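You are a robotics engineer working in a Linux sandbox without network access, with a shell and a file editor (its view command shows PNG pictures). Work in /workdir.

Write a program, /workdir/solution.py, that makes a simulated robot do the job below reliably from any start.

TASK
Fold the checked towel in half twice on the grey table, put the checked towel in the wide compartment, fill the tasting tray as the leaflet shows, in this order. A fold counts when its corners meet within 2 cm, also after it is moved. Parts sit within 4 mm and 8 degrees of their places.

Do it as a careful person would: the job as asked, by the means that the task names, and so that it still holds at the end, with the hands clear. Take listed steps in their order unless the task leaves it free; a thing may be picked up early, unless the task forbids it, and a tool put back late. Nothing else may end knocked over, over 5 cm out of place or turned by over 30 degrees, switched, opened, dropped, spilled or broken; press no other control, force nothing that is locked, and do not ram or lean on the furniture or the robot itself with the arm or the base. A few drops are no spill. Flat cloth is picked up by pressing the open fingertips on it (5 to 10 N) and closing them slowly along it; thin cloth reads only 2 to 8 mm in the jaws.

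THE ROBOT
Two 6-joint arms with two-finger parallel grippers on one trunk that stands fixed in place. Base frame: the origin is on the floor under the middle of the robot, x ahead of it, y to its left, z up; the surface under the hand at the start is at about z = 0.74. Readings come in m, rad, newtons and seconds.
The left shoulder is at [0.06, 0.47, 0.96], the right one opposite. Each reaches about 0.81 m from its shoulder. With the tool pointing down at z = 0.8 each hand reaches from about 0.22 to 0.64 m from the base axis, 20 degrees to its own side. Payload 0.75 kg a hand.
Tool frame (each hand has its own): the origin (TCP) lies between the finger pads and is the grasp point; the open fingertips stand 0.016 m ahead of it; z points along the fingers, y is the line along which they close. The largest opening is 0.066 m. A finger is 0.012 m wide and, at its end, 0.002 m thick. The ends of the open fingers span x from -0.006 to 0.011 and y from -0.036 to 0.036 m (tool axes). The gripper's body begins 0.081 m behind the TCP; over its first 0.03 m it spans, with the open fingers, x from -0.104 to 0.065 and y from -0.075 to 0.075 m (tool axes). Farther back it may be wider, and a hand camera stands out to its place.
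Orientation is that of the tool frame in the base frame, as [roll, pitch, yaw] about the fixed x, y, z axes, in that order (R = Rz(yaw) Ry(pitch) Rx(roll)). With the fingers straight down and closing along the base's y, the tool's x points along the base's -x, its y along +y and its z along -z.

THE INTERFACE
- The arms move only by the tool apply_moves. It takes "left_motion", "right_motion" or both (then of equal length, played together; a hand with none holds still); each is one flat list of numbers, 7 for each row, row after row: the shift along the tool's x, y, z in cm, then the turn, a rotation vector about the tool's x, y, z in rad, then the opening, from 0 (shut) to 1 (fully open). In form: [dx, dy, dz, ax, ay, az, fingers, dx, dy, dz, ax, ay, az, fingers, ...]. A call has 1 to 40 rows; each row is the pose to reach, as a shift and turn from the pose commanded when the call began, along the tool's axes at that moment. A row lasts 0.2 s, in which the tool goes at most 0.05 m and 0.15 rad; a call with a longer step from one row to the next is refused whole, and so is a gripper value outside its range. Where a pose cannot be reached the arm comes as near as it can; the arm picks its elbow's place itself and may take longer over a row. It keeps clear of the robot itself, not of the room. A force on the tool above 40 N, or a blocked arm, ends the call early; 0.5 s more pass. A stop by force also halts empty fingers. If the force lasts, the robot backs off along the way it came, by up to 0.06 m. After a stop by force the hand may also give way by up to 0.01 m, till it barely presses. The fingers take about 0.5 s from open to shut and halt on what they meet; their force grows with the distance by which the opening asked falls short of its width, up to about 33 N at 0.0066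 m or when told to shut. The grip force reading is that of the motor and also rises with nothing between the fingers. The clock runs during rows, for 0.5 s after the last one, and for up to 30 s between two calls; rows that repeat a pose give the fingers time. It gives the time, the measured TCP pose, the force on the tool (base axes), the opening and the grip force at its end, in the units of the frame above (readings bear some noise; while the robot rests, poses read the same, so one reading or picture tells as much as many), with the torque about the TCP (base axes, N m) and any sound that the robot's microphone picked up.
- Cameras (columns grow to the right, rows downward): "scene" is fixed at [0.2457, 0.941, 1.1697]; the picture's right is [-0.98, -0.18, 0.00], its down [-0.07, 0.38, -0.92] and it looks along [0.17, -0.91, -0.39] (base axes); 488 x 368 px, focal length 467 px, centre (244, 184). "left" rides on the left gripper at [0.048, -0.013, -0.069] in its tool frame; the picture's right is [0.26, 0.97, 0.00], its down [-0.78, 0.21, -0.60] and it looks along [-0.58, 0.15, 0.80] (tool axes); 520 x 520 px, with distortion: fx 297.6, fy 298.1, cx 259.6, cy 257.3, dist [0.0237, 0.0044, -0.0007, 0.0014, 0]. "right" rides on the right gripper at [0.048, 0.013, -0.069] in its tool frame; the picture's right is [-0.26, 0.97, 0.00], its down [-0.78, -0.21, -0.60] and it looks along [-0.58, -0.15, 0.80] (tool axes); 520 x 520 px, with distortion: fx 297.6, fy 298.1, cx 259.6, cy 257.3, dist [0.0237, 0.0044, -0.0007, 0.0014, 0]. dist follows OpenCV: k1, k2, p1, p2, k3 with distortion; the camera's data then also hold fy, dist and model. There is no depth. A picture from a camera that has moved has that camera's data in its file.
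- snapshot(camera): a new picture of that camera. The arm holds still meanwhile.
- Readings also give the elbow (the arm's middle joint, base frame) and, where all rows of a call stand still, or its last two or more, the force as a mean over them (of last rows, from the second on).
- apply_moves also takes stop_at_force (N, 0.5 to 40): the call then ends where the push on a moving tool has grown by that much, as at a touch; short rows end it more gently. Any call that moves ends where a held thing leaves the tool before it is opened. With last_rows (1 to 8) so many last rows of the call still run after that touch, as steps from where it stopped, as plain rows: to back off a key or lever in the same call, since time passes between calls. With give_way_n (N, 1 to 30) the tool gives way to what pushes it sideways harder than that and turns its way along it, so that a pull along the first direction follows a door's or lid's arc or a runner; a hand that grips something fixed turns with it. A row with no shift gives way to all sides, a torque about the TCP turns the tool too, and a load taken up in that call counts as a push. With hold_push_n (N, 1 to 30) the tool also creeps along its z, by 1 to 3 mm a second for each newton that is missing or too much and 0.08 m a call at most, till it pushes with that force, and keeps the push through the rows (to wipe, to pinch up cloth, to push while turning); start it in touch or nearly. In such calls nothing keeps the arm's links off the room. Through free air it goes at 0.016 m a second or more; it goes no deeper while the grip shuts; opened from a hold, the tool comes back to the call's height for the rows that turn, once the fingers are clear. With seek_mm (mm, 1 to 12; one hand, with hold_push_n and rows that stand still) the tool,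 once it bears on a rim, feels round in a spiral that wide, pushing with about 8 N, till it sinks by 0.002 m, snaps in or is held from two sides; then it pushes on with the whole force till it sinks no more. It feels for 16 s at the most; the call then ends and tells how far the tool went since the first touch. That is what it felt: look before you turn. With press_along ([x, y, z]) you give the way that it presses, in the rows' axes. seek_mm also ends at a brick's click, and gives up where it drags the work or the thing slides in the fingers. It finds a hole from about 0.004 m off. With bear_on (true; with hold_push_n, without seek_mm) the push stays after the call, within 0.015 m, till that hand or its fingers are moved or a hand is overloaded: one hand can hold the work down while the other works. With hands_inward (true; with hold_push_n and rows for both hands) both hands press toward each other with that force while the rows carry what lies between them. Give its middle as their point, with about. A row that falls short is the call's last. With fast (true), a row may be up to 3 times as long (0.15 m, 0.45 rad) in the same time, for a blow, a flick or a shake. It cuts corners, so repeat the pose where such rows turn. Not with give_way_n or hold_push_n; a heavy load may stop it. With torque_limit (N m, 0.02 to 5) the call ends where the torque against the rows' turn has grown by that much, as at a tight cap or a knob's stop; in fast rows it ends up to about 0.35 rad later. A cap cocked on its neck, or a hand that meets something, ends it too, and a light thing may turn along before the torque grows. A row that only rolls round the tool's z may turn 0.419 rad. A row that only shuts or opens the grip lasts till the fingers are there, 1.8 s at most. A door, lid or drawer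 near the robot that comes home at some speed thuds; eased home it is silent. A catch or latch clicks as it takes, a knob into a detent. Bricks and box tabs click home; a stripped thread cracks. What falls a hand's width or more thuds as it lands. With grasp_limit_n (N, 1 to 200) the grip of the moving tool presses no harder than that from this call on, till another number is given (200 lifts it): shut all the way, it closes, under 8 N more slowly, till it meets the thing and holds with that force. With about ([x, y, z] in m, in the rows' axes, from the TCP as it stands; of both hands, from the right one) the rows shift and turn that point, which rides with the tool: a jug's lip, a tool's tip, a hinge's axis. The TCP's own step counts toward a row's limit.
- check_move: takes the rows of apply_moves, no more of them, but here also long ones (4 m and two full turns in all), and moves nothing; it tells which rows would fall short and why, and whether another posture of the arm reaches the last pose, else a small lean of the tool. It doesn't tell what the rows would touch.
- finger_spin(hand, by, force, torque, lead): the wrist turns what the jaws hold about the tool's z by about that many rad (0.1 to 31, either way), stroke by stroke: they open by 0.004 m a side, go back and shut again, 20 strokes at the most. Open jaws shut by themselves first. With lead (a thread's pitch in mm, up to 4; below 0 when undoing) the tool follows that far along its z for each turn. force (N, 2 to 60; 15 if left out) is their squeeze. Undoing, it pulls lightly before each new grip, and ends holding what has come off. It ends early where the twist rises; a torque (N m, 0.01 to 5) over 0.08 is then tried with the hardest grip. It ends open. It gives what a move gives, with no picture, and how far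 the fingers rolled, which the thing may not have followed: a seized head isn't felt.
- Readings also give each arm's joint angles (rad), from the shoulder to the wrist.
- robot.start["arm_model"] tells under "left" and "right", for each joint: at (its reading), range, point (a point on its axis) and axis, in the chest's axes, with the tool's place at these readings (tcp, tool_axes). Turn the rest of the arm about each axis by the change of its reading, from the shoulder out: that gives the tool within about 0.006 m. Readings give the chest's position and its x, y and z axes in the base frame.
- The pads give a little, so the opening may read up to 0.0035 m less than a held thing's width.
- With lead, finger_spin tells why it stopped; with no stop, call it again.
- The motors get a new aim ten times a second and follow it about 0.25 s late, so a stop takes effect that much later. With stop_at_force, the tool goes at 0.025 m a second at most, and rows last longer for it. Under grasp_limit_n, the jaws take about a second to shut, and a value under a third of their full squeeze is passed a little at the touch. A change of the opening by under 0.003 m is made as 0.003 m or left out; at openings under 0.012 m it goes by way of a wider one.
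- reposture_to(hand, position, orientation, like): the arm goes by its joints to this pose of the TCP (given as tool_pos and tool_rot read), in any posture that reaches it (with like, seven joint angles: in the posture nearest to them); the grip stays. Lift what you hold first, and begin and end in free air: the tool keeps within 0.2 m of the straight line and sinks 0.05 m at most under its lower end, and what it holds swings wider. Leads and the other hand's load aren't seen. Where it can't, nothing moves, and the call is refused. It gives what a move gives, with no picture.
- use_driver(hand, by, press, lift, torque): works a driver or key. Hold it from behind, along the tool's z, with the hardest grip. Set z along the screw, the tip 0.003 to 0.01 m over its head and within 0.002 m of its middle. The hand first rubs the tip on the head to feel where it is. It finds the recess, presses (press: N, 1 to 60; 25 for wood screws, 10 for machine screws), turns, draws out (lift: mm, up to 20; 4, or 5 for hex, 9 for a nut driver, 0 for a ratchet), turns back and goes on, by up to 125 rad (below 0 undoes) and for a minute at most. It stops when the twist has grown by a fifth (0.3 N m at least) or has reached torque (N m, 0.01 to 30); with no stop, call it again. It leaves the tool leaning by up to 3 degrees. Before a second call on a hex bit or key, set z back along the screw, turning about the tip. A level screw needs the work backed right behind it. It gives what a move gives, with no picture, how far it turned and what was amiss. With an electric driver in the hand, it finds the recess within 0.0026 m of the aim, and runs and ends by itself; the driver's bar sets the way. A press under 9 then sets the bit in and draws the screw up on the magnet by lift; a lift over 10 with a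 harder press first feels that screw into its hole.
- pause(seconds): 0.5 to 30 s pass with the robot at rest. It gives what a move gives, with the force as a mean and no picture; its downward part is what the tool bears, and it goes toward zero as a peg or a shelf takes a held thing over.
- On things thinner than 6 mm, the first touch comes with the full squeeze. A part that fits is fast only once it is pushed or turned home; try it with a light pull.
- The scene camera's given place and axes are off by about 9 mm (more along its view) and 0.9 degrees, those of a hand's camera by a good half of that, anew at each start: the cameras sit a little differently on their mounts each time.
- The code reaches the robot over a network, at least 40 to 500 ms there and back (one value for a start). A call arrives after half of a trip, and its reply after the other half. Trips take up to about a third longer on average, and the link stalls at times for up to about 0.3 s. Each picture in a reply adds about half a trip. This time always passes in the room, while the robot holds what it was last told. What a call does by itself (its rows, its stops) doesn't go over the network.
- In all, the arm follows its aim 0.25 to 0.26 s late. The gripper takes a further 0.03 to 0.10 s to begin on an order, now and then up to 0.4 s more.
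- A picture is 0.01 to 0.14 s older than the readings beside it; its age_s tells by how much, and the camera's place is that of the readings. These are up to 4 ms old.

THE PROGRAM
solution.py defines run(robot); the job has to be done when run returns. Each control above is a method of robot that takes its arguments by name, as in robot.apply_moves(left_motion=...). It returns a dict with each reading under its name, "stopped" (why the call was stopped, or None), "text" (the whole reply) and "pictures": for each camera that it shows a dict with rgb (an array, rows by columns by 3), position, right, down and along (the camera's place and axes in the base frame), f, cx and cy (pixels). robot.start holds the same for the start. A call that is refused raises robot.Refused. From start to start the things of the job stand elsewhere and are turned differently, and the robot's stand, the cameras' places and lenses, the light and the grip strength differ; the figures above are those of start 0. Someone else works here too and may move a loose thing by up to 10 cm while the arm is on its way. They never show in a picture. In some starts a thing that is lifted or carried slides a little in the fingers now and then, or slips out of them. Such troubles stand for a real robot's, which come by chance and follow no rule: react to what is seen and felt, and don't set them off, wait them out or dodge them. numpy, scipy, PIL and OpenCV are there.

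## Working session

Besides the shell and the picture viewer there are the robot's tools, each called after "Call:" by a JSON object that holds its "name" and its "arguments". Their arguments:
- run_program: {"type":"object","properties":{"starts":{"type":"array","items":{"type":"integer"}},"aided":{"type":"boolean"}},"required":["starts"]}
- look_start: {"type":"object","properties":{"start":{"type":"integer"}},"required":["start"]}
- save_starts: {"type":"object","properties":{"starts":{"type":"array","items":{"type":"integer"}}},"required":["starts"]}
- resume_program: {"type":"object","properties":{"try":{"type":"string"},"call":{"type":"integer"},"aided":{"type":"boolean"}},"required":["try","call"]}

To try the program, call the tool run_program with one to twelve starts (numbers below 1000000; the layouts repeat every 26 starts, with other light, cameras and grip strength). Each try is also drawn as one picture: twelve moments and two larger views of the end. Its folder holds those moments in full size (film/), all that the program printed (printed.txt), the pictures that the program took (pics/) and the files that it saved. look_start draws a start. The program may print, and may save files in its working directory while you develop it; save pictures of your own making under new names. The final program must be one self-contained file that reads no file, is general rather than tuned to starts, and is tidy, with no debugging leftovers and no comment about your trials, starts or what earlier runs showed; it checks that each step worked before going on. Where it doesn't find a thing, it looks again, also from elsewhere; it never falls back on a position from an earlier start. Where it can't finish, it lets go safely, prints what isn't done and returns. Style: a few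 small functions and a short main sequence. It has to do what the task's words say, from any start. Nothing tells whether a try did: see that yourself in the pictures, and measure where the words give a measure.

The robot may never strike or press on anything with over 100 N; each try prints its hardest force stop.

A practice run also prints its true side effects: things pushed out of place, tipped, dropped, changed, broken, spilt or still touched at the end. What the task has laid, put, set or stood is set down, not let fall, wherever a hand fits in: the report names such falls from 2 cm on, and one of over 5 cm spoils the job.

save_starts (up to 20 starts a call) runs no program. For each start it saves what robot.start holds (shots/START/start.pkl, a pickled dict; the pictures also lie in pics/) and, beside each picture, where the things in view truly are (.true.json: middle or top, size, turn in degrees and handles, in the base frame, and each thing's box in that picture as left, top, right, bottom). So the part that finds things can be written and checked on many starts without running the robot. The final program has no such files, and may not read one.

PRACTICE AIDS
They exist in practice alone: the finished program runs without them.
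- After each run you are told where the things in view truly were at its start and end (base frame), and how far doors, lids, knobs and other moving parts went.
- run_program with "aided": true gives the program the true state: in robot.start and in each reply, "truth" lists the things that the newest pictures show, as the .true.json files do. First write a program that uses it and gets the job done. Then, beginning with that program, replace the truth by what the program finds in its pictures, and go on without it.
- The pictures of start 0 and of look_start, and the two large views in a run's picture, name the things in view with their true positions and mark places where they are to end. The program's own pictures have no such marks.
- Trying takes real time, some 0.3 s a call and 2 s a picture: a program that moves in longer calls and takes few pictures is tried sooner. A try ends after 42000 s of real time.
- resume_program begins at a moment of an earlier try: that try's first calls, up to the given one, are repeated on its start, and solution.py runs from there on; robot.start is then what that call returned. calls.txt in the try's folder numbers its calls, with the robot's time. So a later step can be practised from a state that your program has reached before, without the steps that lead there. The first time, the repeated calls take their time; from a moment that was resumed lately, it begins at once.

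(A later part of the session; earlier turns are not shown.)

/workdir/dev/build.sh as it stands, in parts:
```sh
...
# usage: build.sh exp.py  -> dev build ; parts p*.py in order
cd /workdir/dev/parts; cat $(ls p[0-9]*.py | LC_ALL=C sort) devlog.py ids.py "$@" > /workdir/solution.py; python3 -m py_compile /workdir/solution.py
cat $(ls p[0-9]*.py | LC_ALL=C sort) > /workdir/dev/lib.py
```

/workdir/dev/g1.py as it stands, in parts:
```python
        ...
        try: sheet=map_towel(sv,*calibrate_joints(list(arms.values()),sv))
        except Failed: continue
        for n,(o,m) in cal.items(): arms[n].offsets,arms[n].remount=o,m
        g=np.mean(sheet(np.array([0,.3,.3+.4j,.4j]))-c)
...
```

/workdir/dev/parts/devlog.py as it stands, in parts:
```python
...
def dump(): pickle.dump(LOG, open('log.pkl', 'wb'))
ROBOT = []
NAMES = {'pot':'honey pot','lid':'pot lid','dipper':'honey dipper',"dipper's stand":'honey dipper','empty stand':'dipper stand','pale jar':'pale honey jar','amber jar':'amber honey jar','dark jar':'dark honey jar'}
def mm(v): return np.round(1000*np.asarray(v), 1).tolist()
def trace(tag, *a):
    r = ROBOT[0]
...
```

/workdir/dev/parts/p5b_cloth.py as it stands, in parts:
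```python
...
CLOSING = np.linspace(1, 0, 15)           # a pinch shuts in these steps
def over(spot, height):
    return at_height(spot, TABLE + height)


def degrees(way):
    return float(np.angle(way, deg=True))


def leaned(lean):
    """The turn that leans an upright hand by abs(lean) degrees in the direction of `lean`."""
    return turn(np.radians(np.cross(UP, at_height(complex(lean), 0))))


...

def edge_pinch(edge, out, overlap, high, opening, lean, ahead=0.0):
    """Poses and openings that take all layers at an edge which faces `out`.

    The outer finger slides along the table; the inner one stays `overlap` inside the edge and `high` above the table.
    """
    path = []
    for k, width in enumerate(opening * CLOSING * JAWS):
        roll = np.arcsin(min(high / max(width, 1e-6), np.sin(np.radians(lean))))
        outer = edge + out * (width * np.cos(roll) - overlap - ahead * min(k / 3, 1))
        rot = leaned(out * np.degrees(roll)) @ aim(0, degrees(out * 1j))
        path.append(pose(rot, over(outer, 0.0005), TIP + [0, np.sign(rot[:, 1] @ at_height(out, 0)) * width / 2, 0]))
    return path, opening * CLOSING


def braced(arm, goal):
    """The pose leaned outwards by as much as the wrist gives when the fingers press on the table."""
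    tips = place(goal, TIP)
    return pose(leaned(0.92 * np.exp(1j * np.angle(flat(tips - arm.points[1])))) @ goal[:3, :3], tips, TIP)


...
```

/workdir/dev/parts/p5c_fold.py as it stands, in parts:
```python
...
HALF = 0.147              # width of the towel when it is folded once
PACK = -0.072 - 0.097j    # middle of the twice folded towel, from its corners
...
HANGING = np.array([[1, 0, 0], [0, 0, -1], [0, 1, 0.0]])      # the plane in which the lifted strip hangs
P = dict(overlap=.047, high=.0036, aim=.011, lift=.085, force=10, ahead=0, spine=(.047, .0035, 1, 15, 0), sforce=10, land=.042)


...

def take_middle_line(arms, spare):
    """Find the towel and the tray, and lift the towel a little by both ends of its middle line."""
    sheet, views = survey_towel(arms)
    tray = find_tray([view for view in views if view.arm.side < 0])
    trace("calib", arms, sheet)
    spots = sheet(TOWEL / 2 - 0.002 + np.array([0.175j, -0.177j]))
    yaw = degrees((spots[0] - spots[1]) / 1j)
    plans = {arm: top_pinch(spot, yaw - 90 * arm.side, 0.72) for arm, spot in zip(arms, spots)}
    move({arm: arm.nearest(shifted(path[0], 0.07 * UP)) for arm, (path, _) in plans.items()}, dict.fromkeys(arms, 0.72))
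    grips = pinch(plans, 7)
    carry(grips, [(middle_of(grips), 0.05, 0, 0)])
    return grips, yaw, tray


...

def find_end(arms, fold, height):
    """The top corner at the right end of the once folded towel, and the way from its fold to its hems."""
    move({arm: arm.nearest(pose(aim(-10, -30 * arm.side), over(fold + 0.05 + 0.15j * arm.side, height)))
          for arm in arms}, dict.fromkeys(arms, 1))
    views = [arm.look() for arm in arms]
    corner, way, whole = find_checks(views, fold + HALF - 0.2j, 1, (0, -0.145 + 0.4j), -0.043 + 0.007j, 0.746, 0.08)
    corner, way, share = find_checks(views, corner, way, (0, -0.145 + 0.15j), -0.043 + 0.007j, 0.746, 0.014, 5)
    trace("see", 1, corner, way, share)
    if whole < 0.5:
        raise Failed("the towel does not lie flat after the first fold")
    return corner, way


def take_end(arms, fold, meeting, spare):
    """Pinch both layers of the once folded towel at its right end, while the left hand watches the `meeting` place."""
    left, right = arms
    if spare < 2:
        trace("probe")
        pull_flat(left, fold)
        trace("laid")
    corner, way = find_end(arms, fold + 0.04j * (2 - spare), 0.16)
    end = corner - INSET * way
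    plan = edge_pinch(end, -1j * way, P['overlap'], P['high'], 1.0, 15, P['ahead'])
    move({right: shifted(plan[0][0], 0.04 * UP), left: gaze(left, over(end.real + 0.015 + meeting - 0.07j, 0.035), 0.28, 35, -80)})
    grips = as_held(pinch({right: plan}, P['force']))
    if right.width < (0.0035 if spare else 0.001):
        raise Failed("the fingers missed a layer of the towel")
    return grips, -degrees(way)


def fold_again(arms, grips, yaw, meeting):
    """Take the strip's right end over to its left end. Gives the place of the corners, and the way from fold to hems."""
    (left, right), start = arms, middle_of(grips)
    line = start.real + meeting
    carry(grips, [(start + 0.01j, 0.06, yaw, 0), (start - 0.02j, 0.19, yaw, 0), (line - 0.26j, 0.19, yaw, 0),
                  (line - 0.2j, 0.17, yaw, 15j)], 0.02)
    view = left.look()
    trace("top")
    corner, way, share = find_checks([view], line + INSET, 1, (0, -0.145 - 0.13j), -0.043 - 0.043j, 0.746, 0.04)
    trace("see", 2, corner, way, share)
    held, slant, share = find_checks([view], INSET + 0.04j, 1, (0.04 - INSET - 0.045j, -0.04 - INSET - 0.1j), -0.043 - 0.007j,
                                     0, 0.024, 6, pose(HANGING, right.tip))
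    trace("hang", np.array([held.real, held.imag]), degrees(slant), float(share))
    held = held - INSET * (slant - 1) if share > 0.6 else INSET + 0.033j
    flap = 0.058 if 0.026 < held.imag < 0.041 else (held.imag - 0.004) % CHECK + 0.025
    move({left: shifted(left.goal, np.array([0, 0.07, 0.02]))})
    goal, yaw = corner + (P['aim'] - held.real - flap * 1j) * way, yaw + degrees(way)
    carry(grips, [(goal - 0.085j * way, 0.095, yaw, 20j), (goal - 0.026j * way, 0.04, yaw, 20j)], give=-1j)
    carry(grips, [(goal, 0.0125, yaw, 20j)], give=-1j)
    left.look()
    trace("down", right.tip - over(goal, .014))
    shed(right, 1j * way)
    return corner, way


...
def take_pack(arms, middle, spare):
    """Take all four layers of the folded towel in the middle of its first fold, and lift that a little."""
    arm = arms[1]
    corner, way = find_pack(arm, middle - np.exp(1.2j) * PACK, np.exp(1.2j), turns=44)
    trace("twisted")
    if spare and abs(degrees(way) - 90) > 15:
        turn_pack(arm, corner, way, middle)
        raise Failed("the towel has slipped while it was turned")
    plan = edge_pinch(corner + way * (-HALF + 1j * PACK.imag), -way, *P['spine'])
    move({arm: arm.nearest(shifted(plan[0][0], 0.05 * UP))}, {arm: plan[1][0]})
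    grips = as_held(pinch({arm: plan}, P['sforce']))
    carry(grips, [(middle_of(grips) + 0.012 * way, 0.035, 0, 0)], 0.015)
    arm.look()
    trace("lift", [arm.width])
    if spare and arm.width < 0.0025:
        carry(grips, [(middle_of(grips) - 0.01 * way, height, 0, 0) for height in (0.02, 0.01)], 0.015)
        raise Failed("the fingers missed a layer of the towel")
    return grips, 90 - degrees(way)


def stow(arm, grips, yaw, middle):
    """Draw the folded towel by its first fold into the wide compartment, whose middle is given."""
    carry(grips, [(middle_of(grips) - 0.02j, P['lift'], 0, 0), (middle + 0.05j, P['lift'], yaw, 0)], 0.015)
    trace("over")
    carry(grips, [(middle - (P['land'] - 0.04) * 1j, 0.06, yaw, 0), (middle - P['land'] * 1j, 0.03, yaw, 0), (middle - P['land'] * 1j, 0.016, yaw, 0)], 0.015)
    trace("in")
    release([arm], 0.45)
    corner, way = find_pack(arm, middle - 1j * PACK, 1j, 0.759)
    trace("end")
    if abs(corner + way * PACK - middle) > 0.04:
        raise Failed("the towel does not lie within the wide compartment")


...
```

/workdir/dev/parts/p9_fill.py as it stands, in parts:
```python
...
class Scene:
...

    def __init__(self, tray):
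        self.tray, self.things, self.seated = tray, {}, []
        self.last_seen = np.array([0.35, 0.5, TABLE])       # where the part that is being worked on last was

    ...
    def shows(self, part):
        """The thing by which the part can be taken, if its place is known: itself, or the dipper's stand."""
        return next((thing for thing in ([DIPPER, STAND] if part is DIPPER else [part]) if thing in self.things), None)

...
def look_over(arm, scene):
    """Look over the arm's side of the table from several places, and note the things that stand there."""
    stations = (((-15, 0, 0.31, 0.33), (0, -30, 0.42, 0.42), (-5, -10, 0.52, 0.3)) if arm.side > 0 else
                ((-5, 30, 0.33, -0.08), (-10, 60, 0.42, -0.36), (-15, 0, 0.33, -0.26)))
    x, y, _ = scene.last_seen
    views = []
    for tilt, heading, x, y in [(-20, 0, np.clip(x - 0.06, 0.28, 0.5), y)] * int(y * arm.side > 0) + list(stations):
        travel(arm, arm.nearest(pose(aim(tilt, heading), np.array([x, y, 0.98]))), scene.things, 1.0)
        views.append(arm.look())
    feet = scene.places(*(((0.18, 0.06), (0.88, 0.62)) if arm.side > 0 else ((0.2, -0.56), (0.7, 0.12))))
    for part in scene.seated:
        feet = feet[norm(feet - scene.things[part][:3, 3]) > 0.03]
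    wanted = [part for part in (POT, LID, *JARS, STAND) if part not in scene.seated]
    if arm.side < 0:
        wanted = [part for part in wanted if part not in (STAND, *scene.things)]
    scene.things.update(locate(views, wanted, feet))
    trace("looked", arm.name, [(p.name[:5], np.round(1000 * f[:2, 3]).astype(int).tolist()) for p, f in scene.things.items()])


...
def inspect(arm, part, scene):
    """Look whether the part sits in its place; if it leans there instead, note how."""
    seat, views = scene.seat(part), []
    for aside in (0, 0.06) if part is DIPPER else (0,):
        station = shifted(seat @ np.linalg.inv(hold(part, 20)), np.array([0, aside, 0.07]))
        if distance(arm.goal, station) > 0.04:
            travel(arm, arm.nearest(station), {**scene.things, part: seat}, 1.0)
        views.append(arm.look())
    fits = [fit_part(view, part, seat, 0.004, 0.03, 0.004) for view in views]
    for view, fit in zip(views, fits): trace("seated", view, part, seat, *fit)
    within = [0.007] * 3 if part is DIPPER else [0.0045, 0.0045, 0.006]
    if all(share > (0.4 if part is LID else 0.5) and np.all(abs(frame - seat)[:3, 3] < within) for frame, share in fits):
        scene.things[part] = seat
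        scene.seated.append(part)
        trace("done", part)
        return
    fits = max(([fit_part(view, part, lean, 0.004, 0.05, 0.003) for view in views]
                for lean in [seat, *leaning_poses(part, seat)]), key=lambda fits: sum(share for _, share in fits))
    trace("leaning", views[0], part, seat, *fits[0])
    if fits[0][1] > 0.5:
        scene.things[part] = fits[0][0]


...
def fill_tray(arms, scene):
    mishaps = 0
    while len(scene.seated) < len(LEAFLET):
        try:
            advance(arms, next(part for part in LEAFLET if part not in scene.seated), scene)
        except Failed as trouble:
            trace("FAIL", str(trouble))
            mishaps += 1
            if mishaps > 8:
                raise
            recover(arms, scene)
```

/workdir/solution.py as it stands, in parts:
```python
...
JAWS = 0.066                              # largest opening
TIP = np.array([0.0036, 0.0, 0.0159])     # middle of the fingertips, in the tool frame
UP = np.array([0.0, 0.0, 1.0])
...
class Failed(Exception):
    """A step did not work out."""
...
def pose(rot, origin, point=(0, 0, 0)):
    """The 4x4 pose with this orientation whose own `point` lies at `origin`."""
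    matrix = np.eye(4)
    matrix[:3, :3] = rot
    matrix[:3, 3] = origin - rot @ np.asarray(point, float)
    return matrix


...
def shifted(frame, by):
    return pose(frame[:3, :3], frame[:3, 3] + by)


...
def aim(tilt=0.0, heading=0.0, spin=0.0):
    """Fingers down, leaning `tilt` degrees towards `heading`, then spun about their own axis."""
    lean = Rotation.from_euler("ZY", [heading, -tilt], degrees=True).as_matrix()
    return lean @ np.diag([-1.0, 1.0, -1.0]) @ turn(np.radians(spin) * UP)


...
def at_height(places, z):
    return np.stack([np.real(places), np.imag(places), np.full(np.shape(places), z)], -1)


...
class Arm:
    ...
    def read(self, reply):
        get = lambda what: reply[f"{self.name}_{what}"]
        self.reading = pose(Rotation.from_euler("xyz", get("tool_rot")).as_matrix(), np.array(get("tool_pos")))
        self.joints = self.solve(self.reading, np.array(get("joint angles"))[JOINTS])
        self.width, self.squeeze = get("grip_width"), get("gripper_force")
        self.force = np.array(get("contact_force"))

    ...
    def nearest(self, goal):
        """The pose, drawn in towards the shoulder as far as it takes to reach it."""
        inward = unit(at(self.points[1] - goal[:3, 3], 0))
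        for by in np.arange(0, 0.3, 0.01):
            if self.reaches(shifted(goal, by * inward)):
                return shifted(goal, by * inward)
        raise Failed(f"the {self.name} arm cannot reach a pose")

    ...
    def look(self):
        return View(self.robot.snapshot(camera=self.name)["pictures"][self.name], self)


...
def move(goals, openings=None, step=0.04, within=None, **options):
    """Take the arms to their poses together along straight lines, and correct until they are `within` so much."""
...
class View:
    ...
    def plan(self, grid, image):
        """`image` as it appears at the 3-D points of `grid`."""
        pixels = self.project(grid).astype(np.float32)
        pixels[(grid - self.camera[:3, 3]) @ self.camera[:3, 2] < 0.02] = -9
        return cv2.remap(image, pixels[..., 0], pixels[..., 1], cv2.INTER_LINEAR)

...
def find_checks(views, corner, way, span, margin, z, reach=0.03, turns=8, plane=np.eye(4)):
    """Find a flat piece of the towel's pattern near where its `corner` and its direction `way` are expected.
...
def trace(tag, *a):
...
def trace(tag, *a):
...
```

```bash
cd /workdir/dev/parts; cp p5c_fold.py ../p5c_fold_032.bak; cp p5b_cloth.py ../p5b_cloth_032.bak
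python3 - <<'E'
import re
s=open('p5c_fold.py').read()
s=s.replace("P = dict(overlap=.047, high=.0036, aim=.011, lift=.085, force=10, ahead=0, spine=(.047, .0035, 1, 15, 0), sforce=10, land=.042)\n","")
s=s.replace("edge_pinch(end, -1j * way, P['overlap'], P['high'], 1.0, 15, P['ahead'])","edge_pinch(end, -1j * way)")
s=s.replace("P['force']","10").replace("P['sforce']","10").replace("(P['aim'] - held.real","(0.011 - held.real")
s=s.replace("edge_pinch(corner + way * (-HALF + 1j * PACK.imag), -way, *P['spine'])","edge_pinch(corner + way * (-HALF + 1j * PACK.imag), -way)")
s=s.replace("P['lift']","0.085")
s=s.replace("(middle - (P['land'] - 0.04) * 1j, 0.06, yaw, 0), (middle - P['land'] * 1j, 0.03, yaw, 0), (middle - P['land'] * 1j, 0.016, yaw, 0)","(middle - 0.002j, 0.06, yaw, 0), (middle - 0.042j, 0.03, yaw, 0), (middle - 0.042j, 0.016, yaw, 0)")
s=s.replace("    left.look()\n    trace(\"down\"","    left.look()  # DEV\n    trace(\"down\"")
s=s.replace("    arm.look()\n    trace(\"lift\"","    arm.look()  # DEV\n    trace(\"lift\"")
s=s.replace("def find_end(arms, fold, height):","def find_end(arms, fold):").replace("0.15j * arm.side, height)))","0.15j * arm.side, 0.16)))").replace("(2 - spare), 0.16)","(2 - spare))")
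s=s.replace("    move({arm: arm.nearest(shifted(plan[0][0], 0.05 * UP))}, {arm: plan[1][0]})","    move({arm: arm.nearest(shifted(plan[0][0], 0.05 * UP))}, {arm: 1})")
open('p5c_fold.py','w').write(s)
s=open('p5b_cloth.py').read()
old=s[s.index("def edge_pinch"):s.index("def braced")]
new='''def edge_pinch(edge, out, overlap=0.047, high=0.00355):
    """Poses and openings that take all layers at an edge which faces `out`.

    The outer finger slides along the table; the inner one stays `overlap` inside the edge and `high` above the table.
    """
    path = []
    for width in CLOSING * JAWS:
        roll = np.arcsin(min(high / max(width, 1e-6), np.sin(np.radians(15))))
        outer = edge + out * (width * np.cos(roll) - overlap)
        rot = leaned(out * np.degrees(roll)) @ aim(0, degrees(out * 1j))
        path.append(pose(rot, over(outer, 0.0005), TIP + [0, np.sign(rot[:, 1] @ at_height(out, 0)) * width / 2, 0]))
    return path, CLOSING


'''
s=s.replace(old,new)
open('p5b_cloth.py','w').write(s)
s=open('p9_fill.py').read()
s=s.replace('    for view, fit in zip(views, fits): trace("seated", view, part, seat, *fit)\n','    for view, fit in zip(views, fits): trace("seated", view, part, seat, *fit)  # DEV\n')
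open('p9_fill.py','w').write(s)
E
cat > p0_head.py <<'E'
"""Fold the checked towel twice, put it in the tray's wide compartment, and fill the tasting tray as its leaflet shows.

The arms are first calibrated on the towel's pattern. Both hands make the first fold; the right hand makes the second
one, and draws the towel into the tray. The left hand then fetches pot, dipper, lid and jars, and the right one seats them.
"""

E
cat > ../mkfinal.py <<'E'
import glob, re, ast, sys
src = ''.join(open(f).read() for f in sorted(glob.glob('/workdir/dev/parts/p[0-9]*.py')))
lines = [l for l in src.split('\n') if not l.rstrip().endswith('# DEV') and not re.match(r'\s*trace\(', l)]
out = '\n'.join(lines)
out = re.sub(r'except Failed as trouble:\n(?=(?:(?!trouble).*\n){3})', 'except Failed:\n', out)
assert 'trace' not in out and 'DEV' not in out
tree = ast.parse(out)
names = [n.id for n in ast.walk(tree) if isinstance(n, ast.Name) and isinstance(n.ctx, ast.Load)] + [n.attr for n in ast.walk(tree) if isinstance(n, ast.Attribute)]
for n in ast.walk(tree):
    if isinstance(n, (ast.FunctionDef, ast.ClassDef)) and n.name not in names and n.name not in ('run', '__init__'): print('unused', n.name)
    if isinstance(n, ast.FunctionDef):
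        loads = {m.id for m in ast.walk(n) if isinstance(m, ast.Name) and isinstance(m.ctx, ast.Load)}
        stores = {m.id for m in ast.walk(n) if isinstance(m, ast.Name) and isinstance(m.ctx, ast.Store)} | {a.arg for a in n.args.args} | {m.name for m in ast.walk(n) if isinstance(m, ast.ExceptHandler) and m.name}
        if stores - loads - {'_', 'self'}: print('unused in', n.name, stores - loads - {'_', 'self'})
for n in tree.body:
    if isinstance(n, ast.Assign):
        for m in ast.walk(n.targets[0]):
            if isinstance(m, ast.Name) and m.id not in names: print('unused', m.id)
open(sys.argv[1] if len(sys.argv) > 1 else '/workdir/solution.py', 'w').write(out)
print(len(lines), 'lines; longest', max(map(len, lines)))
E
cd ..; python3 mkfinal.py; grep -n -A3 "except Failed" ../solution.py; cat dry25.py | head -60
```

```text
unused in take_middle_line {'spare'}
unused in find_end {'share'}
1696 lines; longest 133
905:        except Failed:
906-            if not spare:
907-                raise
908-            hands_off(arms)
--
1663:        except Failed:
1664-            mishaps += 1
1665-            if mishaps > 8:
1666-                raise
--
1682:    except Failed:
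1683-        print("The hands could not be taken clear:", trouble)
1684-
1685-
--
1692:    except Failed:
1693-        give_up(arms, scene)
1694-        undone = ["towel"] * (not scene) + [part.name for part in LEAFLET if not scene or part not in scene.seated]
1695-        print(f"Stopped, as {trouble}. Not in the tray: {', '.join(undone) or 'nothing'}.")
import os,sys; sys.path.insert(0,'/workdir'); os.makedirs('/tmp/dry',exist_ok=True)
from fake import *; from truth import *
os.chdir('/tmp/dry'); import solution as S
S.Arm.lead=lambda s,j: np.zeros(6); P0=dict(S.P); S.W=float(os.environ.get("W",.004))
for s in (map(int,sys.argv[1:]) if sys.argv[1:] else S.VARS):
    S.P.update(P0)
    st=start(s); T=truth(s); T.setdefault('tasting tray',dict(name='tasting tray',centre=[.41,-.355,.755])); st['truth']=list(T.values()); c=S.flat(np.array(T['checked towel']['own_corners']))
    S.survey_towel=lambda arms: ((lambda p: c[0]+p*(c[1]-c[0])/abs(c[1]-c[0])), [])
    tr=T['tasting tray']['centre']
    S.find_tray=lambda views: S.upright(np.array([tr[0],tr[1],.74]))
    S.find_checks=lambda views,corner,way,*a: (corner,complex(way),1.0) if abs(np.angle(way)-1.2)>1e-6 else (corner+(way-1j)*S.PACK,1j,1.0); S.note=lambda *a: print(*a) if 'Trace' in str(a) or 'Failed' in str(a) or 'Error' in str(a) else None
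    S.dump=lambda: None; S.fill_tray=lambda *a: None
    r=fake_robot(S,st); S.run(r); print(s,round(r.t),np.round(tr,3))
```

```bash
cd /workdir/dev/parts
python3 - <<'E'
s=open('p5c_fold.py').read()
s=s.replace('''        except Failed as trouble:
            trace("AGAIN", str(trouble))''','''        except Failed:
            trace("AGAIN", why())''')
s=s.replace("def take_middle_line(arms, spare):","def take_middle_line(arms, _):")
s=s.replace('''    corner, way, whole = find_checks(views, fold + HALF - 0.2j, 1, (0, -0.145 + 0.4j), -0.043 + 0.007j, 0.746, 0.08)
    corner, way, share = find_checks(views, corner, way, (0, -0.145 + 0.15j), -0.043 + 0.007j, 0.746, 0.014, 5)
    trace("see", 1, corner, way, share)
    if whole < 0.5:
        raise Failed("the towel does not lie flat after the first fold")
    return corner, way
''','''    corner, way, share = find_checks(views, fold + HALF - 0.2j, 1, (0, -0.145 + 0.4j), -0.043 + 0.007j, 0.746, 0.08)
    if share < 0.5:
        raise Failed("the towel does not lie flat after the first fold")
    corner, way, share = find_checks(views, corner, way, (0, -0.145 + 0.15j), -0.043 + 0.007j, 0.746, 0.014, 5)
    trace("see", 1, corner, way, share)
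    return corner, way
''')
open('p5c_fold.py','w').write(s)
s=open('p9_fill.py').read()
s=s.replace('''        except Failed as trouble:
            trace("FAIL", str(trouble))''','''        except Failed:
            trace("FAIL", why())''')
open('p9_fill.py','w').write(s)
s=open('devlog.py').read()
s=s.replace("ROBOT = []\n","ROBOT = []\nimport sys\ndef why(): return str(sys.exc_info()[1])\n")
open('devlog.py','w').write(s)
s=open('../mkfinal.py').read()
s='\n'.join(l for l in s.split('\n') if not l.startswith('out = re.sub'))
open('../mkfinal.py','w').write(s)
E
cd ..; python3 mkfinal.py; grep -n -A2 "except Failed" ../solution.py; cat dry31.py; cat fake.py | head -50; python3 -m pyflakes ../solution.py 2>&1 | head
```

```text
1696 lines; longest 133
905:        except Failed:
906-            if not spare:
907-                raise
--
1663:        except Failed:
1664-            mishaps += 1
1665-            if mishaps > 8:
--
1682:    except Failed as trouble:
1683-        print("The hands could not be taken clear:", trouble)
1684-
--
1692:    except Failed as trouble:
1693-        give_up(arms, scene)
1694-        undone = ["towel"] * (not scene) + [part.name for part in LEAFLET if not scene or part not in scene.seated]
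"""Dry run of the parts stage (whatever is in solution.py)."""
import os,sys,time; sys.path.insert(0,'/workdir'); os.makedirs('/tmp/dry',exist_ok=True)
from fake import *; from truth import *
os.chdir('/tmp/dry'); import solution as S
NAMES = {'pot':'honey pot','lid':'pot lid','dipper':'honey dipper',"dipper's stand":'honey dipper','pale jar':'pale honey jar','amber jar':'amber honey jar','dark jar':'dark honey jar'}
S.Arm.lead=lambda s,j: 0*j
og=S.plan_grasp; P0=dict(getattr(S,'P',{}))
for s in (map(int,sys.argv[1:]) if sys.argv[1:] else range(26)):
    if P0: S.P.clear(); S.P.update(P0)
    st=start(s); T=truth(s); T.setdefault('tasting tray',dict(name='tasting tray',centre=[.41,-.355,.755])); st['truth']=list(T.values())
    tray=S.upright(S.at(T['tasting tray']['centre'],.74))
    S.put_away_towel=lambda arms: tray; S.find_tray=lambda *v: tray
    S.locate=lambda views,parts,*a: {p:S.upright(S.at(T[NAMES[p.name]]['centre'],.74)+[.006,0,0]) for p in parts}
    rng=np.random.default_rng(s); lost=float(os.environ.get('LOST',0))
    S.fit_part=lambda v,p,f,*a,**k: (f,1. if rng.random()>lost else .2); S.fit_tray=lambda v,t,*a,**k: (t,1.); S.free_pixels=lambda *a: np.ones((520,520),bool)
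    def pg(arm,part,*a):
        S.W=part.grip[1]-.001; return og(arm,part,*a)
    S.plan_grasp=pg
    S.note=lambda *a: print('   ',*a) if 'Trace' in str(a) or 'FAIL'==a[0] or 'Error' in str(a) else None
    S.dump=lambda: None
    r=fake_robot(S,st); t=time.time(); S.run(r); print(s,round(r.t),round(time.time()-t))
"""Dry run of solution.py against a kinematic fake (no pictures): catches typos and reach problems."""
import sys, numpy as np, pickle, importlib.util, os, copy
from scipy.spatial.transform import Rotation
def fake_robot(S, start):
    class Fake:
        class Refused(Exception): pass
        def __init__(s):
            s.start=start; s.arms={n:S.Arm(s,n,[]) for n in('left','right')}; s.state={k:v for k,v in start.items()}; s.t=0
        def apply_moves(s, **kw):
            for n,a in s.arms.items():
                rows=kw.get(n+'_motion')
                if rows is None: continue
                rows=np.array(rows).reshape(-1,7); assert len(rows)<=40
                base=a.forward(a.joints)[0]; prev=np.eye(4)
                for r in rows:
                    f=S.pose(S.turn(r[3:6]),r[:3]/100)
                    assert S.norm(f[:3,3]-prev[:3,3])<.05 and S.norm(S.angle_of(prev[:3,:3].T@f[:3,:3]))<.15, 'step'
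                    prev=f; a.joints=a.solve(base@f,a.joints)
                T=a.forward(a.joints)[0]; j=np.zeros(7); j[S.JOINTS]=a.joints
                s.state.update({n+'_tool_pos':T[:3,3],n+'_tool_rot':Rotation.from_matrix(T[:3,:3]).as_euler('xyz'),n+'_joint angles':j,n+'_grip_width':max(getattr(S,'W',.003),rows[-1,6]*.066)})
            s.t+=len(rows if rows is not None else np.array(kw['left_motion']).reshape(-1,7))*.2+.7
            return dict(s.state,stopped=None,time=s.t,text='')
        def snapshot(s,camera): return dict(pictures=start['pictures'])
    return Fake()
python3.13: No module named pyflakes
```

```bash
cd /workdir/dev; sed -i 's/P0=dict(S.P);/P0=dict(getattr(S,"P",{}));/; s/^    S.P.update(P0)/    P0 and S.P.update(P0)/' dry25.py; sed -i 's/S.fill_tray=lambda \*a: None/S.fill_tray=lambda *a: None; S.park=lambda *a: None/' dry25.py; time python3 dry25.py 0 5 6 3; time LOST=.1 python3 dry31.py 0 6
```

```text
0 102 [ 0.41  -0.355  0.755]
5 101 [ 0.46  -0.405  0.755]
6 102 [ 0.51  -0.355  0.755]
3 102 [ 0.46  -0.355  0.755]
0 425 7
6 392 7
real	0m7.387s
user	0m7.218s
sys	0m0.156s

real	0m15.354s
user	0m15.298s
sys	0m0.248s
```

Call:
{"name": "run_program", "arguments": {"starts": [52,53,54,55,56,57,58,59,60,61,62,63]}}

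```text
start 52: the program ran to its end; ended at 482 s after 305 calls; force stops 0; side effects: none; picture: runs/033_start52/film.png
truly, at the start (base frame, m): checked towel middle [0.386, 0.019, 0.741], its own corners [[0.231, -0.188, 0.741], [0.532, -0.186, 0.741], [0.535, 0.216, 0.741], [0.233, 0.214, 0.742]], 100% lying open; grey table top [0.585, -0.05, 0.74], turned -90.0 degrees; wide compartment top [0.41, -0.396, 0.748], turned -90.0 degrees; honey pot middle [0.7, 0.238, 0.77], turned 88.0 degrees; honey dipper middle [0.509, 0.302, 0.803], turned -83.0 degrees; pot lid middle [0.434, 0.385, 0.753], turned 16.0 degrees; pale honey jar middle [0.325, 0.314, 0.765], turned 99.0 degrees; amber honey jar middle [0.415, 0.292, 0.765], turned 18.0 degrees; dark honey jar middle [0.494, 0.485, 0.765], turned 90.0 degrees; tasting tray middle [0.41, -0.355, 0.755], turned -90.0 degrees; dipper stand middle [0.509, 0.302, 0.755], turned -83.0 degrees
truly, at the end (base frame, m): checked towel middle [0.405, -0.397, 0.754], its own corners [[0.315, -0.323, 0.753], [0.315, -0.315, 0.751], [0.308, -0.322, 0.75], [0.315, -0.327, 0.749]], 27% lying open; grey table top [0.585, -0.05, 0.74], turned -90.0 degrees; wide compartment top [0.41, -0.396, 0.748], turned -90.0 degrees; honey pot middle [0.517, -0.254, 0.778], turned -6.0 degrees; honey dipper middle [0.516, -0.253, 0.81], turned -162.0 degrees; pot lid middle [0.518, -0.254, 0.814], turned -97.0 degrees; pale honey jar middle [0.45, -0.255, 0.773], turned 12.0 degrees; amber honey jar middle [0.384, -0.256, 0.773], turned -78.0 degrees; dark honey jar middle [0.318, -0.255, 0.773], turned -29.0 degrees; tasting tray middle [0.41, -0.355, 0.755], turned -90.0 degrees; dipper stand middle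 [0.51, 0.303, 0.755], turned -82.0 degrees; tray leaflet middle [0.773, -0.062, 0.873], turned -103.0 degrees

start 53: the program ran to its end; ended at 442 s after 277 calls; force stops 0; side effects: none; picture: runs/033_start53/film.png
truly, at the start (base frame, m): checked towel middle [0.48, 0.02, 0.741], its own corners [[0.328, -0.19, 0.741], [0.629, -0.183, 0.741], [0.625, 0.22, 0.741], [0.324, 0.213, 0.742]], 100% lying open; grey table top [0.585, -0.05, 0.74], turned -90.0 degrees; wide compartment top [0.41, -0.396, 0.748], turned -90.0 degrees; honey pot middle [0.614, 0.449, 0.77], turned -18.0 degrees; honey dipper middle [0.644, 0.265, 0.803], turned -70.0 degrees; pot lid middle [0.452, 0.298, 0.753], turned -119.0 degrees; pale honey jar middle [0.333, 0.37, 0.765], turned 72.0 degrees; amber honey jar middle [0.756, 0.31, 0.765], turned 130.0 degrees; dark honey jar middle [0.284, 0.282, 0.765], turned 132.0 degrees; tasting tray middle [0.41, -0.355, 0.755], turned -90.0 degrees; folded teal t-shirt middle [0.44, 1.047, 0.771], turned -89.0 degrees
truly, at the end (base frame, m): checked towel middle [0.406, -0.401, 0.754], its own corners [[0.314, -0.326, 0.755], [0.309, -0.325, 0.751], [0.308, -0.331, 0.749], [0.319, -0.33, 0.749]], 27% lying open; grey table top [0.585, -0.05, 0.74], turned -90.0 degrees; wide compartment top [0.41, -0.396, 0.748], turned -90.0 degrees; honey pot middle [0.516, -0.255, 0.778], turned -130.0 degrees; honey dipper middle [0.516, -0.255, 0.81], turned 123.0 degrees; pot lid middle [0.516, -0.255, 0.814], turned 150.0 degrees; pale honey jar middle [0.45, -0.256, 0.773], turned -7.0 degrees; amber honey jar middle [0.386, -0.256, 0.773], turned 14.0 degrees; dark honey jar middle [0.318, -0.254, 0.773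], turned 73.0 degrees; tasting tray middle [0.41, -0.355, 0.755], turned -90.0 degrees; dipper stand middle [0.643, 0.266, 0.755], turned -69.0 degrees; tray leaflet middle [0.79, -0.156, 0.873], turned -77.0 degrees

start 54: the program ran to its end; ended at 518 s after 300 calls; force stops 1, the hardest at 40 N; side effects: none; picture: runs/033_start54/film.png
truly, at the start (base frame, m): checked towel middle [0.42, 0.031, 0.741], its own corners [[0.262, -0.174, 0.741], [0.563, -0.177, 0.741], [0.572, 0.226, 0.741], [0.27, 0.229, 0.742]], 100% lying open; grey table top [0.585, -0.05, 0.74], turned -90.0 degrees; wide compartment top [0.41, -0.396, 0.748], turned -90.0 degrees; honey pot middle [0.365, 0.304, 0.77], turned -171.0 degrees; honey dipper middle [0.666, 0.231, 0.803], turned -117.0 degrees; pot lid middle [0.309, 0.447, 0.753], turned 61.0 degrees; pale honey jar middle [0.483, 0.307, 0.765], turned 149.0 degrees; amber honey jar middle [0.667, 0.34, 0.765], turned 56.0 degrees; dark honey jar middle [0.457, 0.492, 0.765], turned 52.0 degrees; tasting tray middle [0.41, -0.355, 0.755], turned -90.0 degrees; dipper stand middle [0.666, 0.231, 0.755], turned -117.0 degrees
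truly, at the end (base frame, m): checked towel middle [0.404, -0.386, 0.754], its own corners [[0.316, -0.318, 0.755], [0.318, -0.309, 0.756], [0.314, -0.303, 0.758], [0.322, -0.298, 0.76]], 27% lying open; grey table top [0.585, -0.05, 0.74], turned -90.0 degrees; wide compartment top [0.41, -0.396, 0.748], turned -90.0 degrees; honey pot middle [0.515, -0.255, 0.778], turned 97.0 degrees; honey dipper middle [0.515, -0.256, 0.81], turned 76.0 degrees; pot lid middle [0.516, -0.256, 0.814], turned -47.0 degrees; pale honey jar middle [0.453, -0.256, 0.773], turned 54.0 degrees; amber honey jar middle [0.386, -0.256, 0.773], turned -47.0 degrees; dark honey jar middle [0.318, -0.257, 0.773], turned -60.0 degrees; tasting tray middle [0.41, -0.355, 0.755], turned -90.0 degrees; dipper stand middle [0.667, 0.231, 0.755], turned -117.0 degrees; tray leaflet middle [0.809, -0.189, 0.873], turned -93.0 degrees

start 55: the program ran to its end; ended at 554 s after 312 calls; force stops 0; side effects: none; picture: runs/033_start55/film.png
truly, at the start (base frame, m): checked towel middle [0.488, 0.018, 0.741], its own corners [[0.335, -0.191, 0.741], [0.637, -0.186, 0.741], [0.634, 0.217, 0.741], [0.333, 0.212, 0.742]], 100% lying open; grey table top [0.635, -0.05, 0.74], turned -90.0 degrees; wide compartment top [0.46, -0.396, 0.748], turned -90.0 degrees; honey pot middle [0.487, 0.45, 0.77], turned 77.0 degrees; honey dipper middle [0.536, 0.269, 0.803], turned -108.0 degrees; pot lid middle [0.631, 0.417, 0.753], turned 37.0 degrees; pale honey jar middle [0.763, 0.255, 0.765], turned -23.0 degrees; amber honey jar middle [0.444, 0.35, 0.765], turned -157.0 degrees; dark honey jar middle [0.79, 0.327, 0.765], turned 4.0 degrees; tasting tray middle [0.46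, -0.355, 0.755], turned -90.0 degrees; folded teal t-shirt middle [0.49, 1.047, 0.771], turned -89.0 degrees
truly, at the end (base frame, m): checked towel middle [0.454, -0.388, 0.755], its own corners [[0.358, -0.324, 0.754], [0.358, -0.308, 0.749], [0.356, -0.324, 0.75], [0.367, -0.316, 0.749]], 26% lying open; grey table top [0.635, -0.05, 0.74], turned -90.0 degrees; wide compartment top [0.46, -0.396, 0.748], turned -90.0 degrees; honey pot middle [0.566, -0.256, 0.778], turned -21.0 degrees; honey dipper middle [0.565, -0.257, 0.81], turned 69.0 degrees; pot lid middle [0.566, -0.256, 0.814], turned -67.0 degrees; pale honey jar middle [0.501, -0.256, 0.773], turned -128.0 degrees; amber honey jar middle [0.434, -0.256, 0.773], turned 110.0 degrees; dark honey jar middle [0.368, -0.256, 0.773], turned -76.0 degrees; tasting tray middle [0.46, -0.355, 0.755], turned -90.0 degrees; dipper stand middle [0.536, 0.269, 0.755], turned -107.0 degrees

start 56: the program ran to its end; ended at 479 s after 296 calls; force stops 0; side effects: none; picture: runs/033_start56/film.png
truly, at the start (base frame, m): checked towel middle [0.462, 0.022, 0.741], its own corners [[0.3, -0.18, 0.741], [0.601, -0.188, 0.741], [0.617, 0.214, 0.741], [0.316, 0.222, 0.742]], 100% lying open; grey table top [0.585, -0.05, 0.74], turned -90.0 degrees; wide compartment top [0.41, -0.396, 0.748], turned -90.0 degrees; honey pot middle [0.474, 0.424, 0.77], turned -62.0 degrees; honey dipper middle [0.674, 0.143, 0.803], turned -103.0 degrees; pot lid middle [0.487, 0.31, 0.753], turned 34.0 degrees; pale honey jar middle [0.394, 0.391, 0.765], turned -95.0 degrees; amber honey jar middle [0.397, 0.304, 0.765], turned -113.0 degrees; dark honey jar middle [0.296, 0.408, 0.765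], turned -2.0 degrees; dipper stand middle [0.674, 0.143, 0.755], turned -103.0 degrees
truly, at the end (base frame, m): checked towel middle [0.402, -0.392, 0.756], its own corners [[0.294, -0.35, 0.752], [0.294, -0.33, 0.749], [0.299, -0.325, 0.749], [0.315, -0.318, 0.749]], 26% lying open; grey table top [0.585, -0.05, 0.74], turned -90.0 degrees; wide compartment top [0.41, -0.396, 0.748], turned -90.0 degrees; honey pot middle [0.516, -0.256, 0.778], turned -172.0 degrees; honey dipper middle [0.516, -0.255, 0.81], turned 121.0 degrees; pot lid middle [0.516, -0.255, 0.814], turned -60.0 degrees; pale honey jar middle [0.45, -0.255, 0.773], turned 166.0 degrees; amber honey jar middle [0.384, -0.255, 0.773], turned 159.0 degrees; dark honey jar middle [0.32, -0.255, 0.773], turned -100.0 degrees; tasting tray middle [0.41, -0.355, 0.755], turned -90.0 degrees; tray leaflet middle [0.728, -0.188, 0.873], turned -89.0 degrees; dipper stand middle [0.673, 0.144, 0.755], turned -103.0 degrees

start 57: the program ran to its end; ended at 514 s after 283 calls; force stops 0; side effects: none; picture: runs/033_start57/film.png
truly, at the start (base frame, m): checked towel middle [0.514, -0.023, 0.741], its own corners [[0.365, -0.235, 0.741], [0.666, -0.224, 0.741], [0.657, 0.178, 0.741], [0.356, 0.168, 0.742]], 100% lying open; grey table top [0.635, -0.1, 0.74], turned -90.0 degrees; wide compartment top [0.46, -0.446, 0.748], turned -90.0 degrees; honey pot middle [0.649, 0.358, 0.77], turned 107.0 degrees; honey dipper middle [0.721, 0.198, 0.803], turned -127.0 degrees; pot lid middle [0.458, 0.286, 0.753], turned 85.0 degrees; pale honey jar middle [0.402, 0.378, 0.765], turned -133.0 degrees; amber honey jar middle [0.536, 0.369, 0.765], turned -144.0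 degrees; dark honey jar middle [0.325, 0.239, 0.765], turned 150.0 degrees; tasting tray middle [0.46, -0.405, 0.755], turned -90.0 degrees; dipper stand middle [0.721, 0.198, 0.755], turned -127.0 degrees
truly, at the end (base frame, m): checked towel middle [0.456, -0.448, 0.753], its own corners [[0.359, -0.378, 0.76], [0.36, -0.368, 0.751], [0.358, -0.377, 0.751], [0.366, -0.383, 0.749]], 26% lying open; grey table top [0.635, -0.1, 0.74], turned -90.0 degrees; wide compartment top [0.46, -0.446, 0.748], turned -90.0 degrees; honey pot middle [0.566, -0.305, 0.778], turned 10.0 degrees; honey dipper middle [0.567, -0.306, 0.81], turned 91.0 degrees; pot lid middle [0.566, -0.306, 0.814], turned 3.0 degrees; pale honey jar middle [0.5, -0.305, 0.773], turned 132.0 degrees; amber honey jar middle [0.435, -0.305, 0.773], turned 120.0 degrees; dark honey jar middle [0.369, -0.307, 0.773], turned 81.0 degrees; tasting tray middle [0.46, -0.405, 0.755], turned -90.0 degrees; dipper stand middle [0.721, 0.198, 0.755], turned -127.0 degrees; tray leaflet middle [0.802, -0.264, 0.873], turned -85.0 degrees

start 58: the program ran to its end; ended at 599 s after 331 calls; force stops 0; side effects: none; picture: runs/033_start58/film.png
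truly, at the start (base frame, m): checked towel middle [0.556, 0.013, 0.741], its own corners [[0.4, -0.194, 0.741], [0.701, -0.193, 0.741], [0.706, 0.209, 0.741], [0.404, 0.209, 0.742]], 100% lying open; grey table top [0.685, -0.05, 0.74], turned -90.0 degrees; wide compartment top [0.51, -0.396, 0.748], turned -90.0 degrees; honey pot middle [0.712, 0.362, 0.77], turned -171.0 degrees; honey dipper middle [0.719, 0.259, 0.803], turned -101.0 degrees; pot lid middle [0.537, 0.307, 0.753], turned -68.0 degrees; pale honey jar middle [0.455, 0.451, 0.765], turned -21.0 degrees; amber honey jar middle [0.452, 0.299, 0.765], turned -83.0 degrees; dark honey jar middle [0.384, 0.385, 0.765], turned -101.0 degrees; tasting tray middle [0.51, -0.355, 0.755], turned -90.0 degrees; dipper stand middle [0.719, 0.259, 0.755], turned -101.0 degrees
truly, at the end (base frame, m): checked towel middle [0.5, -0.396, 0.755], its own corners [[0.409, -0.325, 0.754], [0.409, -0.315, 0.751], [0.403, -0.322, 0.75], [0.411, -0.324, 0.749]], 25% lying open; grey table top [0.685, -0.05, 0.74], turned -90.0 degrees; wide compartment top [0.51, -0.396, 0.748], turned -90.0 degrees; honey pot middle [0.616, -0.255, 0.778], turned 89.0 degrees; honey dipper middle [0.616, -0.255, 0.81], turned 112.0 degrees; pot lid middle [0.617, -0.255, 0.814], turned -158.0 degrees; pale honey jar middle [0.55, -0.255, 0.773], turned -170.0 degrees; amber honey jar middle [0.485, -0.254, 0.773], turned 176.0 degrees; dark honey jar middle [0.418, -0.256, 0.773], turned 167.0 degrees; tasting tray middle [0.51, -0.355, 0.755], turned -90.0 degrees; dipper stand middle [0.719, 0.258, 0.755], turned -101.0 degrees

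start 59: the program ran to its end; ended at 490 s after 278 calls; force stops 0; side effects: none; picture: runs/033_start59/film.png
truly, at the start (base frame, m): checked towel middle [0.385, 0.02, 0.741], its own corners [[0.222, -0.181, 0.741], [0.523, -0.191, 0.741], [0.541, 0.211, 0.741], [0.24, 0.221, 0.742]], 100% lying open; grey table top [0.585, -0.05, 0.74], turned -90.0 degrees; wide compartment top [0.41, -0.396, 0.748], turned -90.0 degrees; honey pot middle [0.682, 0.295, 0.77], turned -131.0 degrees; honey dipper middle [0.577, 0.281, 0.803], turned -73.0 degrees; pot lid middle [0.525, 0.463, 0.753], turned 140.0 degrees; pale honey jar middle [0.265, 0.456, 0.765], turned -29.0 degrees; amber honey jar middle [0.281, 0.349, 0.765], turned -156.0 degrees; dark honey jar middle [0.52, 0.371, 0.765], turned 172.0 degrees; tasting tray middle [0.41, -0.355, 0.755], turned -90.0 degrees; tray leaflet middle [0.746, -0.07, 0.873], turned -106.0 degrees; folded teal t-shirt middle [0.44, 1.047, 0.771], turned -89.0 degrees; folded teal t-shirt middle [0.432, 1.05, 0.75], turned -91.0 degrees
truly, at the end (base frame, m): checked towel middle [0.402, -0.394, 0.757], its own corners [[0.315, -0.324, 0.754], [0.316, -0.313, 0.752], [0.305, -0.318, 0.75], [0.314, -0.316, 0.749]], 25% lying open; grey table top [0.585, -0.05, 0.74], turned -90.0 degrees; wide compartment top [0.41, -0.396, 0.748], turned -90.0 degrees; honey pot middle [0.515, -0.256, 0.778], turned 146.0 degrees; honey dipper middle [0.516, -0.257, 0.81], turned 102.0 degrees; pot lid middle [0.516, -0.256, 0.814], turned 24.0 degrees; pale honey jar middle [0.452, -0.256, 0.773], turned -125.0 degrees; amber honey jar middle [0.385, -0.254, 0.773], turned 118.0 degrees; dark honey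 jar middle [0.319, -0.257, 0.773], turned 69.0 degrees; tasting tray middle [0.41, -0.355, 0.755], turned -90.0 degrees; dipper stand middle [0.577, 0.282, 0.755], turned -73.0 degrees; tray leaflet middle [0.746, -0.07, 0.873], turned -106.0 degrees

start 60: the program ran to its end; ended at 519 s after 279 calls; force stops 0; side effects: none; picture: runs/033_start60/film.png
truly, at the start (base frame, m): checked towel middle [0.38, 0.028, 0.741], its own corners [[0.225, -0.179, 0.741], [0.526, -0.177, 0.741], [0.529, 0.225, 0.741], [0.227, 0.223, 0.742]], 100% lying open; grey table top [0.585, -0.05, 0.74], turned -90.0 degrees; wide compartment top [0.41, -0.396, 0.748], turned -90.0 degrees; honey pot middle [0.63, 0.374, 0.77], turned 82.0 degrees; honey dipper middle [0.668, 0.259, 0.803], turned -72.0 degrees; pot lid middle [0.385, 0.382, 0.753], turned -141.0 degrees; pale honey jar middle [0.503, 0.323, 0.765], turned 35.0 degrees; amber honey jar middle [0.291, 0.337, 0.765], turned -97.0 degrees; dark honey jar middle [0.299, 0.424, 0.765], turned 160.0 degrees; dipper stand middle [0.668, 0.259, 0.755], turned -72.0 degrees; tasting tray middle [0.41, -0.355, 0.755], turned -90.0 degrees
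truly, at the end (base frame, m): checked towel middle [0.405, -0.397, 0.755], its own corners [[0.316, -0.324, 0.754], [0.316, -0.316, 0.753], [0.305, -0.326, 0.75], [0.314, -0.325, 0.749]], 24% lying open; grey table top [0.585, -0.05, 0.74], turned -90.0 degrees; wide compartment top [0.41, -0.396, 0.748], turned -90.0 degrees; honey pot middle [0.516, -0.256, 0.778], turned -18.0 degrees; honey dipper middle [0.516, -0.255, 0.81], turned 163.0 degrees; pot lid middle [0.517, -0.255, 0.814], turned 119.0 degrees; pale honey jar middle [0.452, -0.254, 0.773], turned -62.0 degrees; amber honey jar middle [0.385, -0.257, 0.773], turned -148.0 degrees; dark honey jar middle [0.32, -0.256, 0.773], turned 56.0 degrees; tasting tray middle [0.41, -0.355, 0.755], turned -90.0 degrees; dipper stand middle [0.667, 0.259, 0.755], turned -72.0 degrees

start 61: the program ran to its end; ended at 492 s after 301 calls; force stops 0; side effects: none; picture: runs/033_start61/film.png
truly, at the start (base frame, m): checked towel middle [0.492, 0.026, 0.741], its own corners [[0.342, -0.185, 0.741], [0.644, -0.175, 0.741], [0.635, 0.227, 0.741], [0.334, 0.217, 0.742]], 100% lying open; grey table top [0.635, -0.05, 0.74], turned -90.0 degrees; wide compartment top [0.46, -0.396, 0.748], turned -90.0 degrees; honey pot middle [0.457, 0.305, 0.77], turned 117.0 degrees; honey dipper middle [0.745, 0.237, 0.803], turned -91.0 degrees; pot lid middle [0.557, 0.351, 0.753], turned 171.0 degrees; pale honey jar middle [0.63, 0.435, 0.765], turned 59.0 degrees; amber honey jar middle [0.383, 0.456, 0.765], turned -79.0 degrees; dark honey jar middle [0.334, 0.383, 0.765], turned -154.0 degrees; dipper stand middle [0.745, 0.237, 0.755], turned -91.0 degrees; tasting tray middle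 [0.46, -0.355, 0.755], turned -90.0 degrees
truly, at the end (base frame, m): checked towel middle [0.45, -0.399, 0.753], its own corners [[0.36, -0.326, 0.754], [0.356, -0.318, 0.751], [0.353, -0.326, 0.75], [0.36, -0.329, 0.749]], 26% lying open; grey table top [0.635, -0.05, 0.74], turned -90.0 degrees; wide compartment top [0.46, -0.396, 0.748], turned -90.0 degrees; honey pot middle [0.566, -0.255, 0.778], turned 30.0 degrees; honey dipper middle [0.567, -0.255, 0.81], turned 78.0 degrees; pot lid middle [0.567, -0.254, 0.814], turned 69.0 degrees; pale honey jar middle [0.501, -0.255, 0.773], turned -46.0 degrees; amber honey jar middle [0.435, -0.255, 0.773], turned 164.0 degrees; dark honey jar middle [0.369, -0.257, 0.773], turned 131.0 degrees; tasting tray middle [0.46, -0.355, 0.755], turned -90.0 degrees; dipper stand middle [0.746, 0.236, 0.755], turned -91.0 degrees; tray leaflet middle [0.782, -0.237, 0.873], turned -83.0 degrees

start 62: the program ran to its end; ended at 468 s after 303 calls; force stops 0; side effects: none; picture: runs/033_start62/film.png
truly, at the start (base frame, m): checked towel middle [0.452, 0.021, 0.741], its own corners [[0.284, -0.176, 0.741], [0.585, -0.193, 0.741], [0.613, 0.209, 0.741], [0.312, 0.226, 0.742]], 100% lying open; grey table top [0.585, -0.05, 0.74], turned -90.0 degrees; wide compartment top [0.41, -0.396, 0.748], turned -90.0 degrees; honey pot middle [0.518, 0.412, 0.77], turned 23.0 degrees; honey dipper middle [0.709, 0.218, 0.803], turned -79.0 degrees; pot lid middle [0.41, 0.337, 0.753], turned -27.0 degrees; pale honey jar middle [0.432, 0.421, 0.765], turned -63.0 degrees; amber honey jar middle [0.3, 0.295, 0.765], turned 69.0 degrees; dark honey jar middle [0.354, 0.461, 0.765], turned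 -122.0 degrees; dipper stand middle [0.709, 0.218, 0.755], turned -79.0 degrees; tasting tray middle [0.41, -0.355, 0.755], turned -90.0 degrees
truly, at the end (base frame, m): checked towel middle [0.403, -0.394, 0.754], its own corners [[0.318, -0.316, 0.754], [0.318, -0.308, 0.751], [0.311, -0.313, 0.751], [0.318, -0.316, 0.749]], 26% lying open; grey table top [0.585, -0.05, 0.74], turned -90.0 degrees; wide compartment top [0.41, -0.396, 0.748], turned -90.0 degrees; honey pot middle [0.516, -0.256, 0.778], turned -84.0 degrees; honey dipper middle [0.515, -0.256, 0.81], turned 164.0 degrees; pot lid middle [0.517, -0.255, 0.814], turned -112.0 degrees; pale honey jar middle [0.451, -0.254, 0.773], turned 171.0 degrees; amber honey jar middle [0.384, -0.254, 0.773], turned 7.0 degrees; dark honey jar middle [0.319, -0.255, 0.773], turned 146.0 degrees; tasting tray middle [0.41, -0.355, 0.755], turned -90.0 degrees; dipper stand middle [0.708, 0.217, 0.755], turned -79.0 degrees; tray leaflet middle [0.76, -0.054, 0.873], turned -89.0 degrees

start 63: the program ran to its end; ended at 634 s after 307 calls; force stops 0; side effects: none; picture: runs/033_start63/film.png
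truly, at the start (base frame, m): checked towel middle [0.427, 0.018, 0.741], its own corners [[0.266, -0.185, 0.741], [0.568, -0.191, 0.741], [0.581, 0.211, 0.741], [0.28, 0.217, 0.742]], 100% lying open; grey table top [0.585, -0.05, 0.74], turned -90.0 degrees; wide compartment top [0.41, -0.396, 0.748], turned -90.0 degrees; honey pot middle [0.707, 0.265, 0.77], turned 35.0 degrees; honey dipper middle [0.589, 0.307, 0.803], turned -94.0 degrees; pot lid middle [0.451, 0.29, 0.753], turned -8.0 degrees; pale honey jar middle [0.381, 0.463, 0.765], turned -114.0 degrees; amber honey jar middle [0.36, 0.35, 0.765], turned 134.0 degrees; dark honey jar middle [0.257, 0.417, 0.765], turned 152.0 degrees; tasting tray middle [0.41, -0.355, 0.755], turned -90.0 degrees; folded teal t-shirt middle [0.44, 1.047, 0.771], turned -89.0 degrees; folded teal t-shirt middle [0.432, 1.05, 0.75], turned -91.0 degrees
truly, at the end (base frame, m): checked towel middle [0.403, -0.395, 0.755], its own corners [[0.309, -0.327, 0.753], [0.309, -0.321, 0.751], [0.302, -0.326, 0.75], [0.313, -0.322, 0.749]], 25% lying open; grey table top [0.585, -0.05, 0.74], turned -90.0 degrees; wide compartment top [0.41, -0.396, 0.748], turned -90.0 degrees; honey pot middle [0.516, -0.256, 0.778], turned -48.0 degrees; honey dipper middle [0.515, -0.256, 0.81], turned 102.0 degrees; pot lid middle [0.517, -0.256, 0.814], turned -93.0 degrees; pale honey jar middle [0.453, -0.256, 0.773], turned 135.0 degrees; amber honey jar middle [0.385, -0.254, 0.773], turned 41.0 degrees; dark honey jar middle [0.32, -0.255, 0.773], turned 70.0 degrees; tasting tray middle [0.41, -0.355, 0.755], turned -90.0 degrees; dipper stand middle [0.589, 0.307, 0.755], turned -94.0 degrees; tray leaflet middle [0.73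, -0.164, 0.873], turned -95.0 degrees
```

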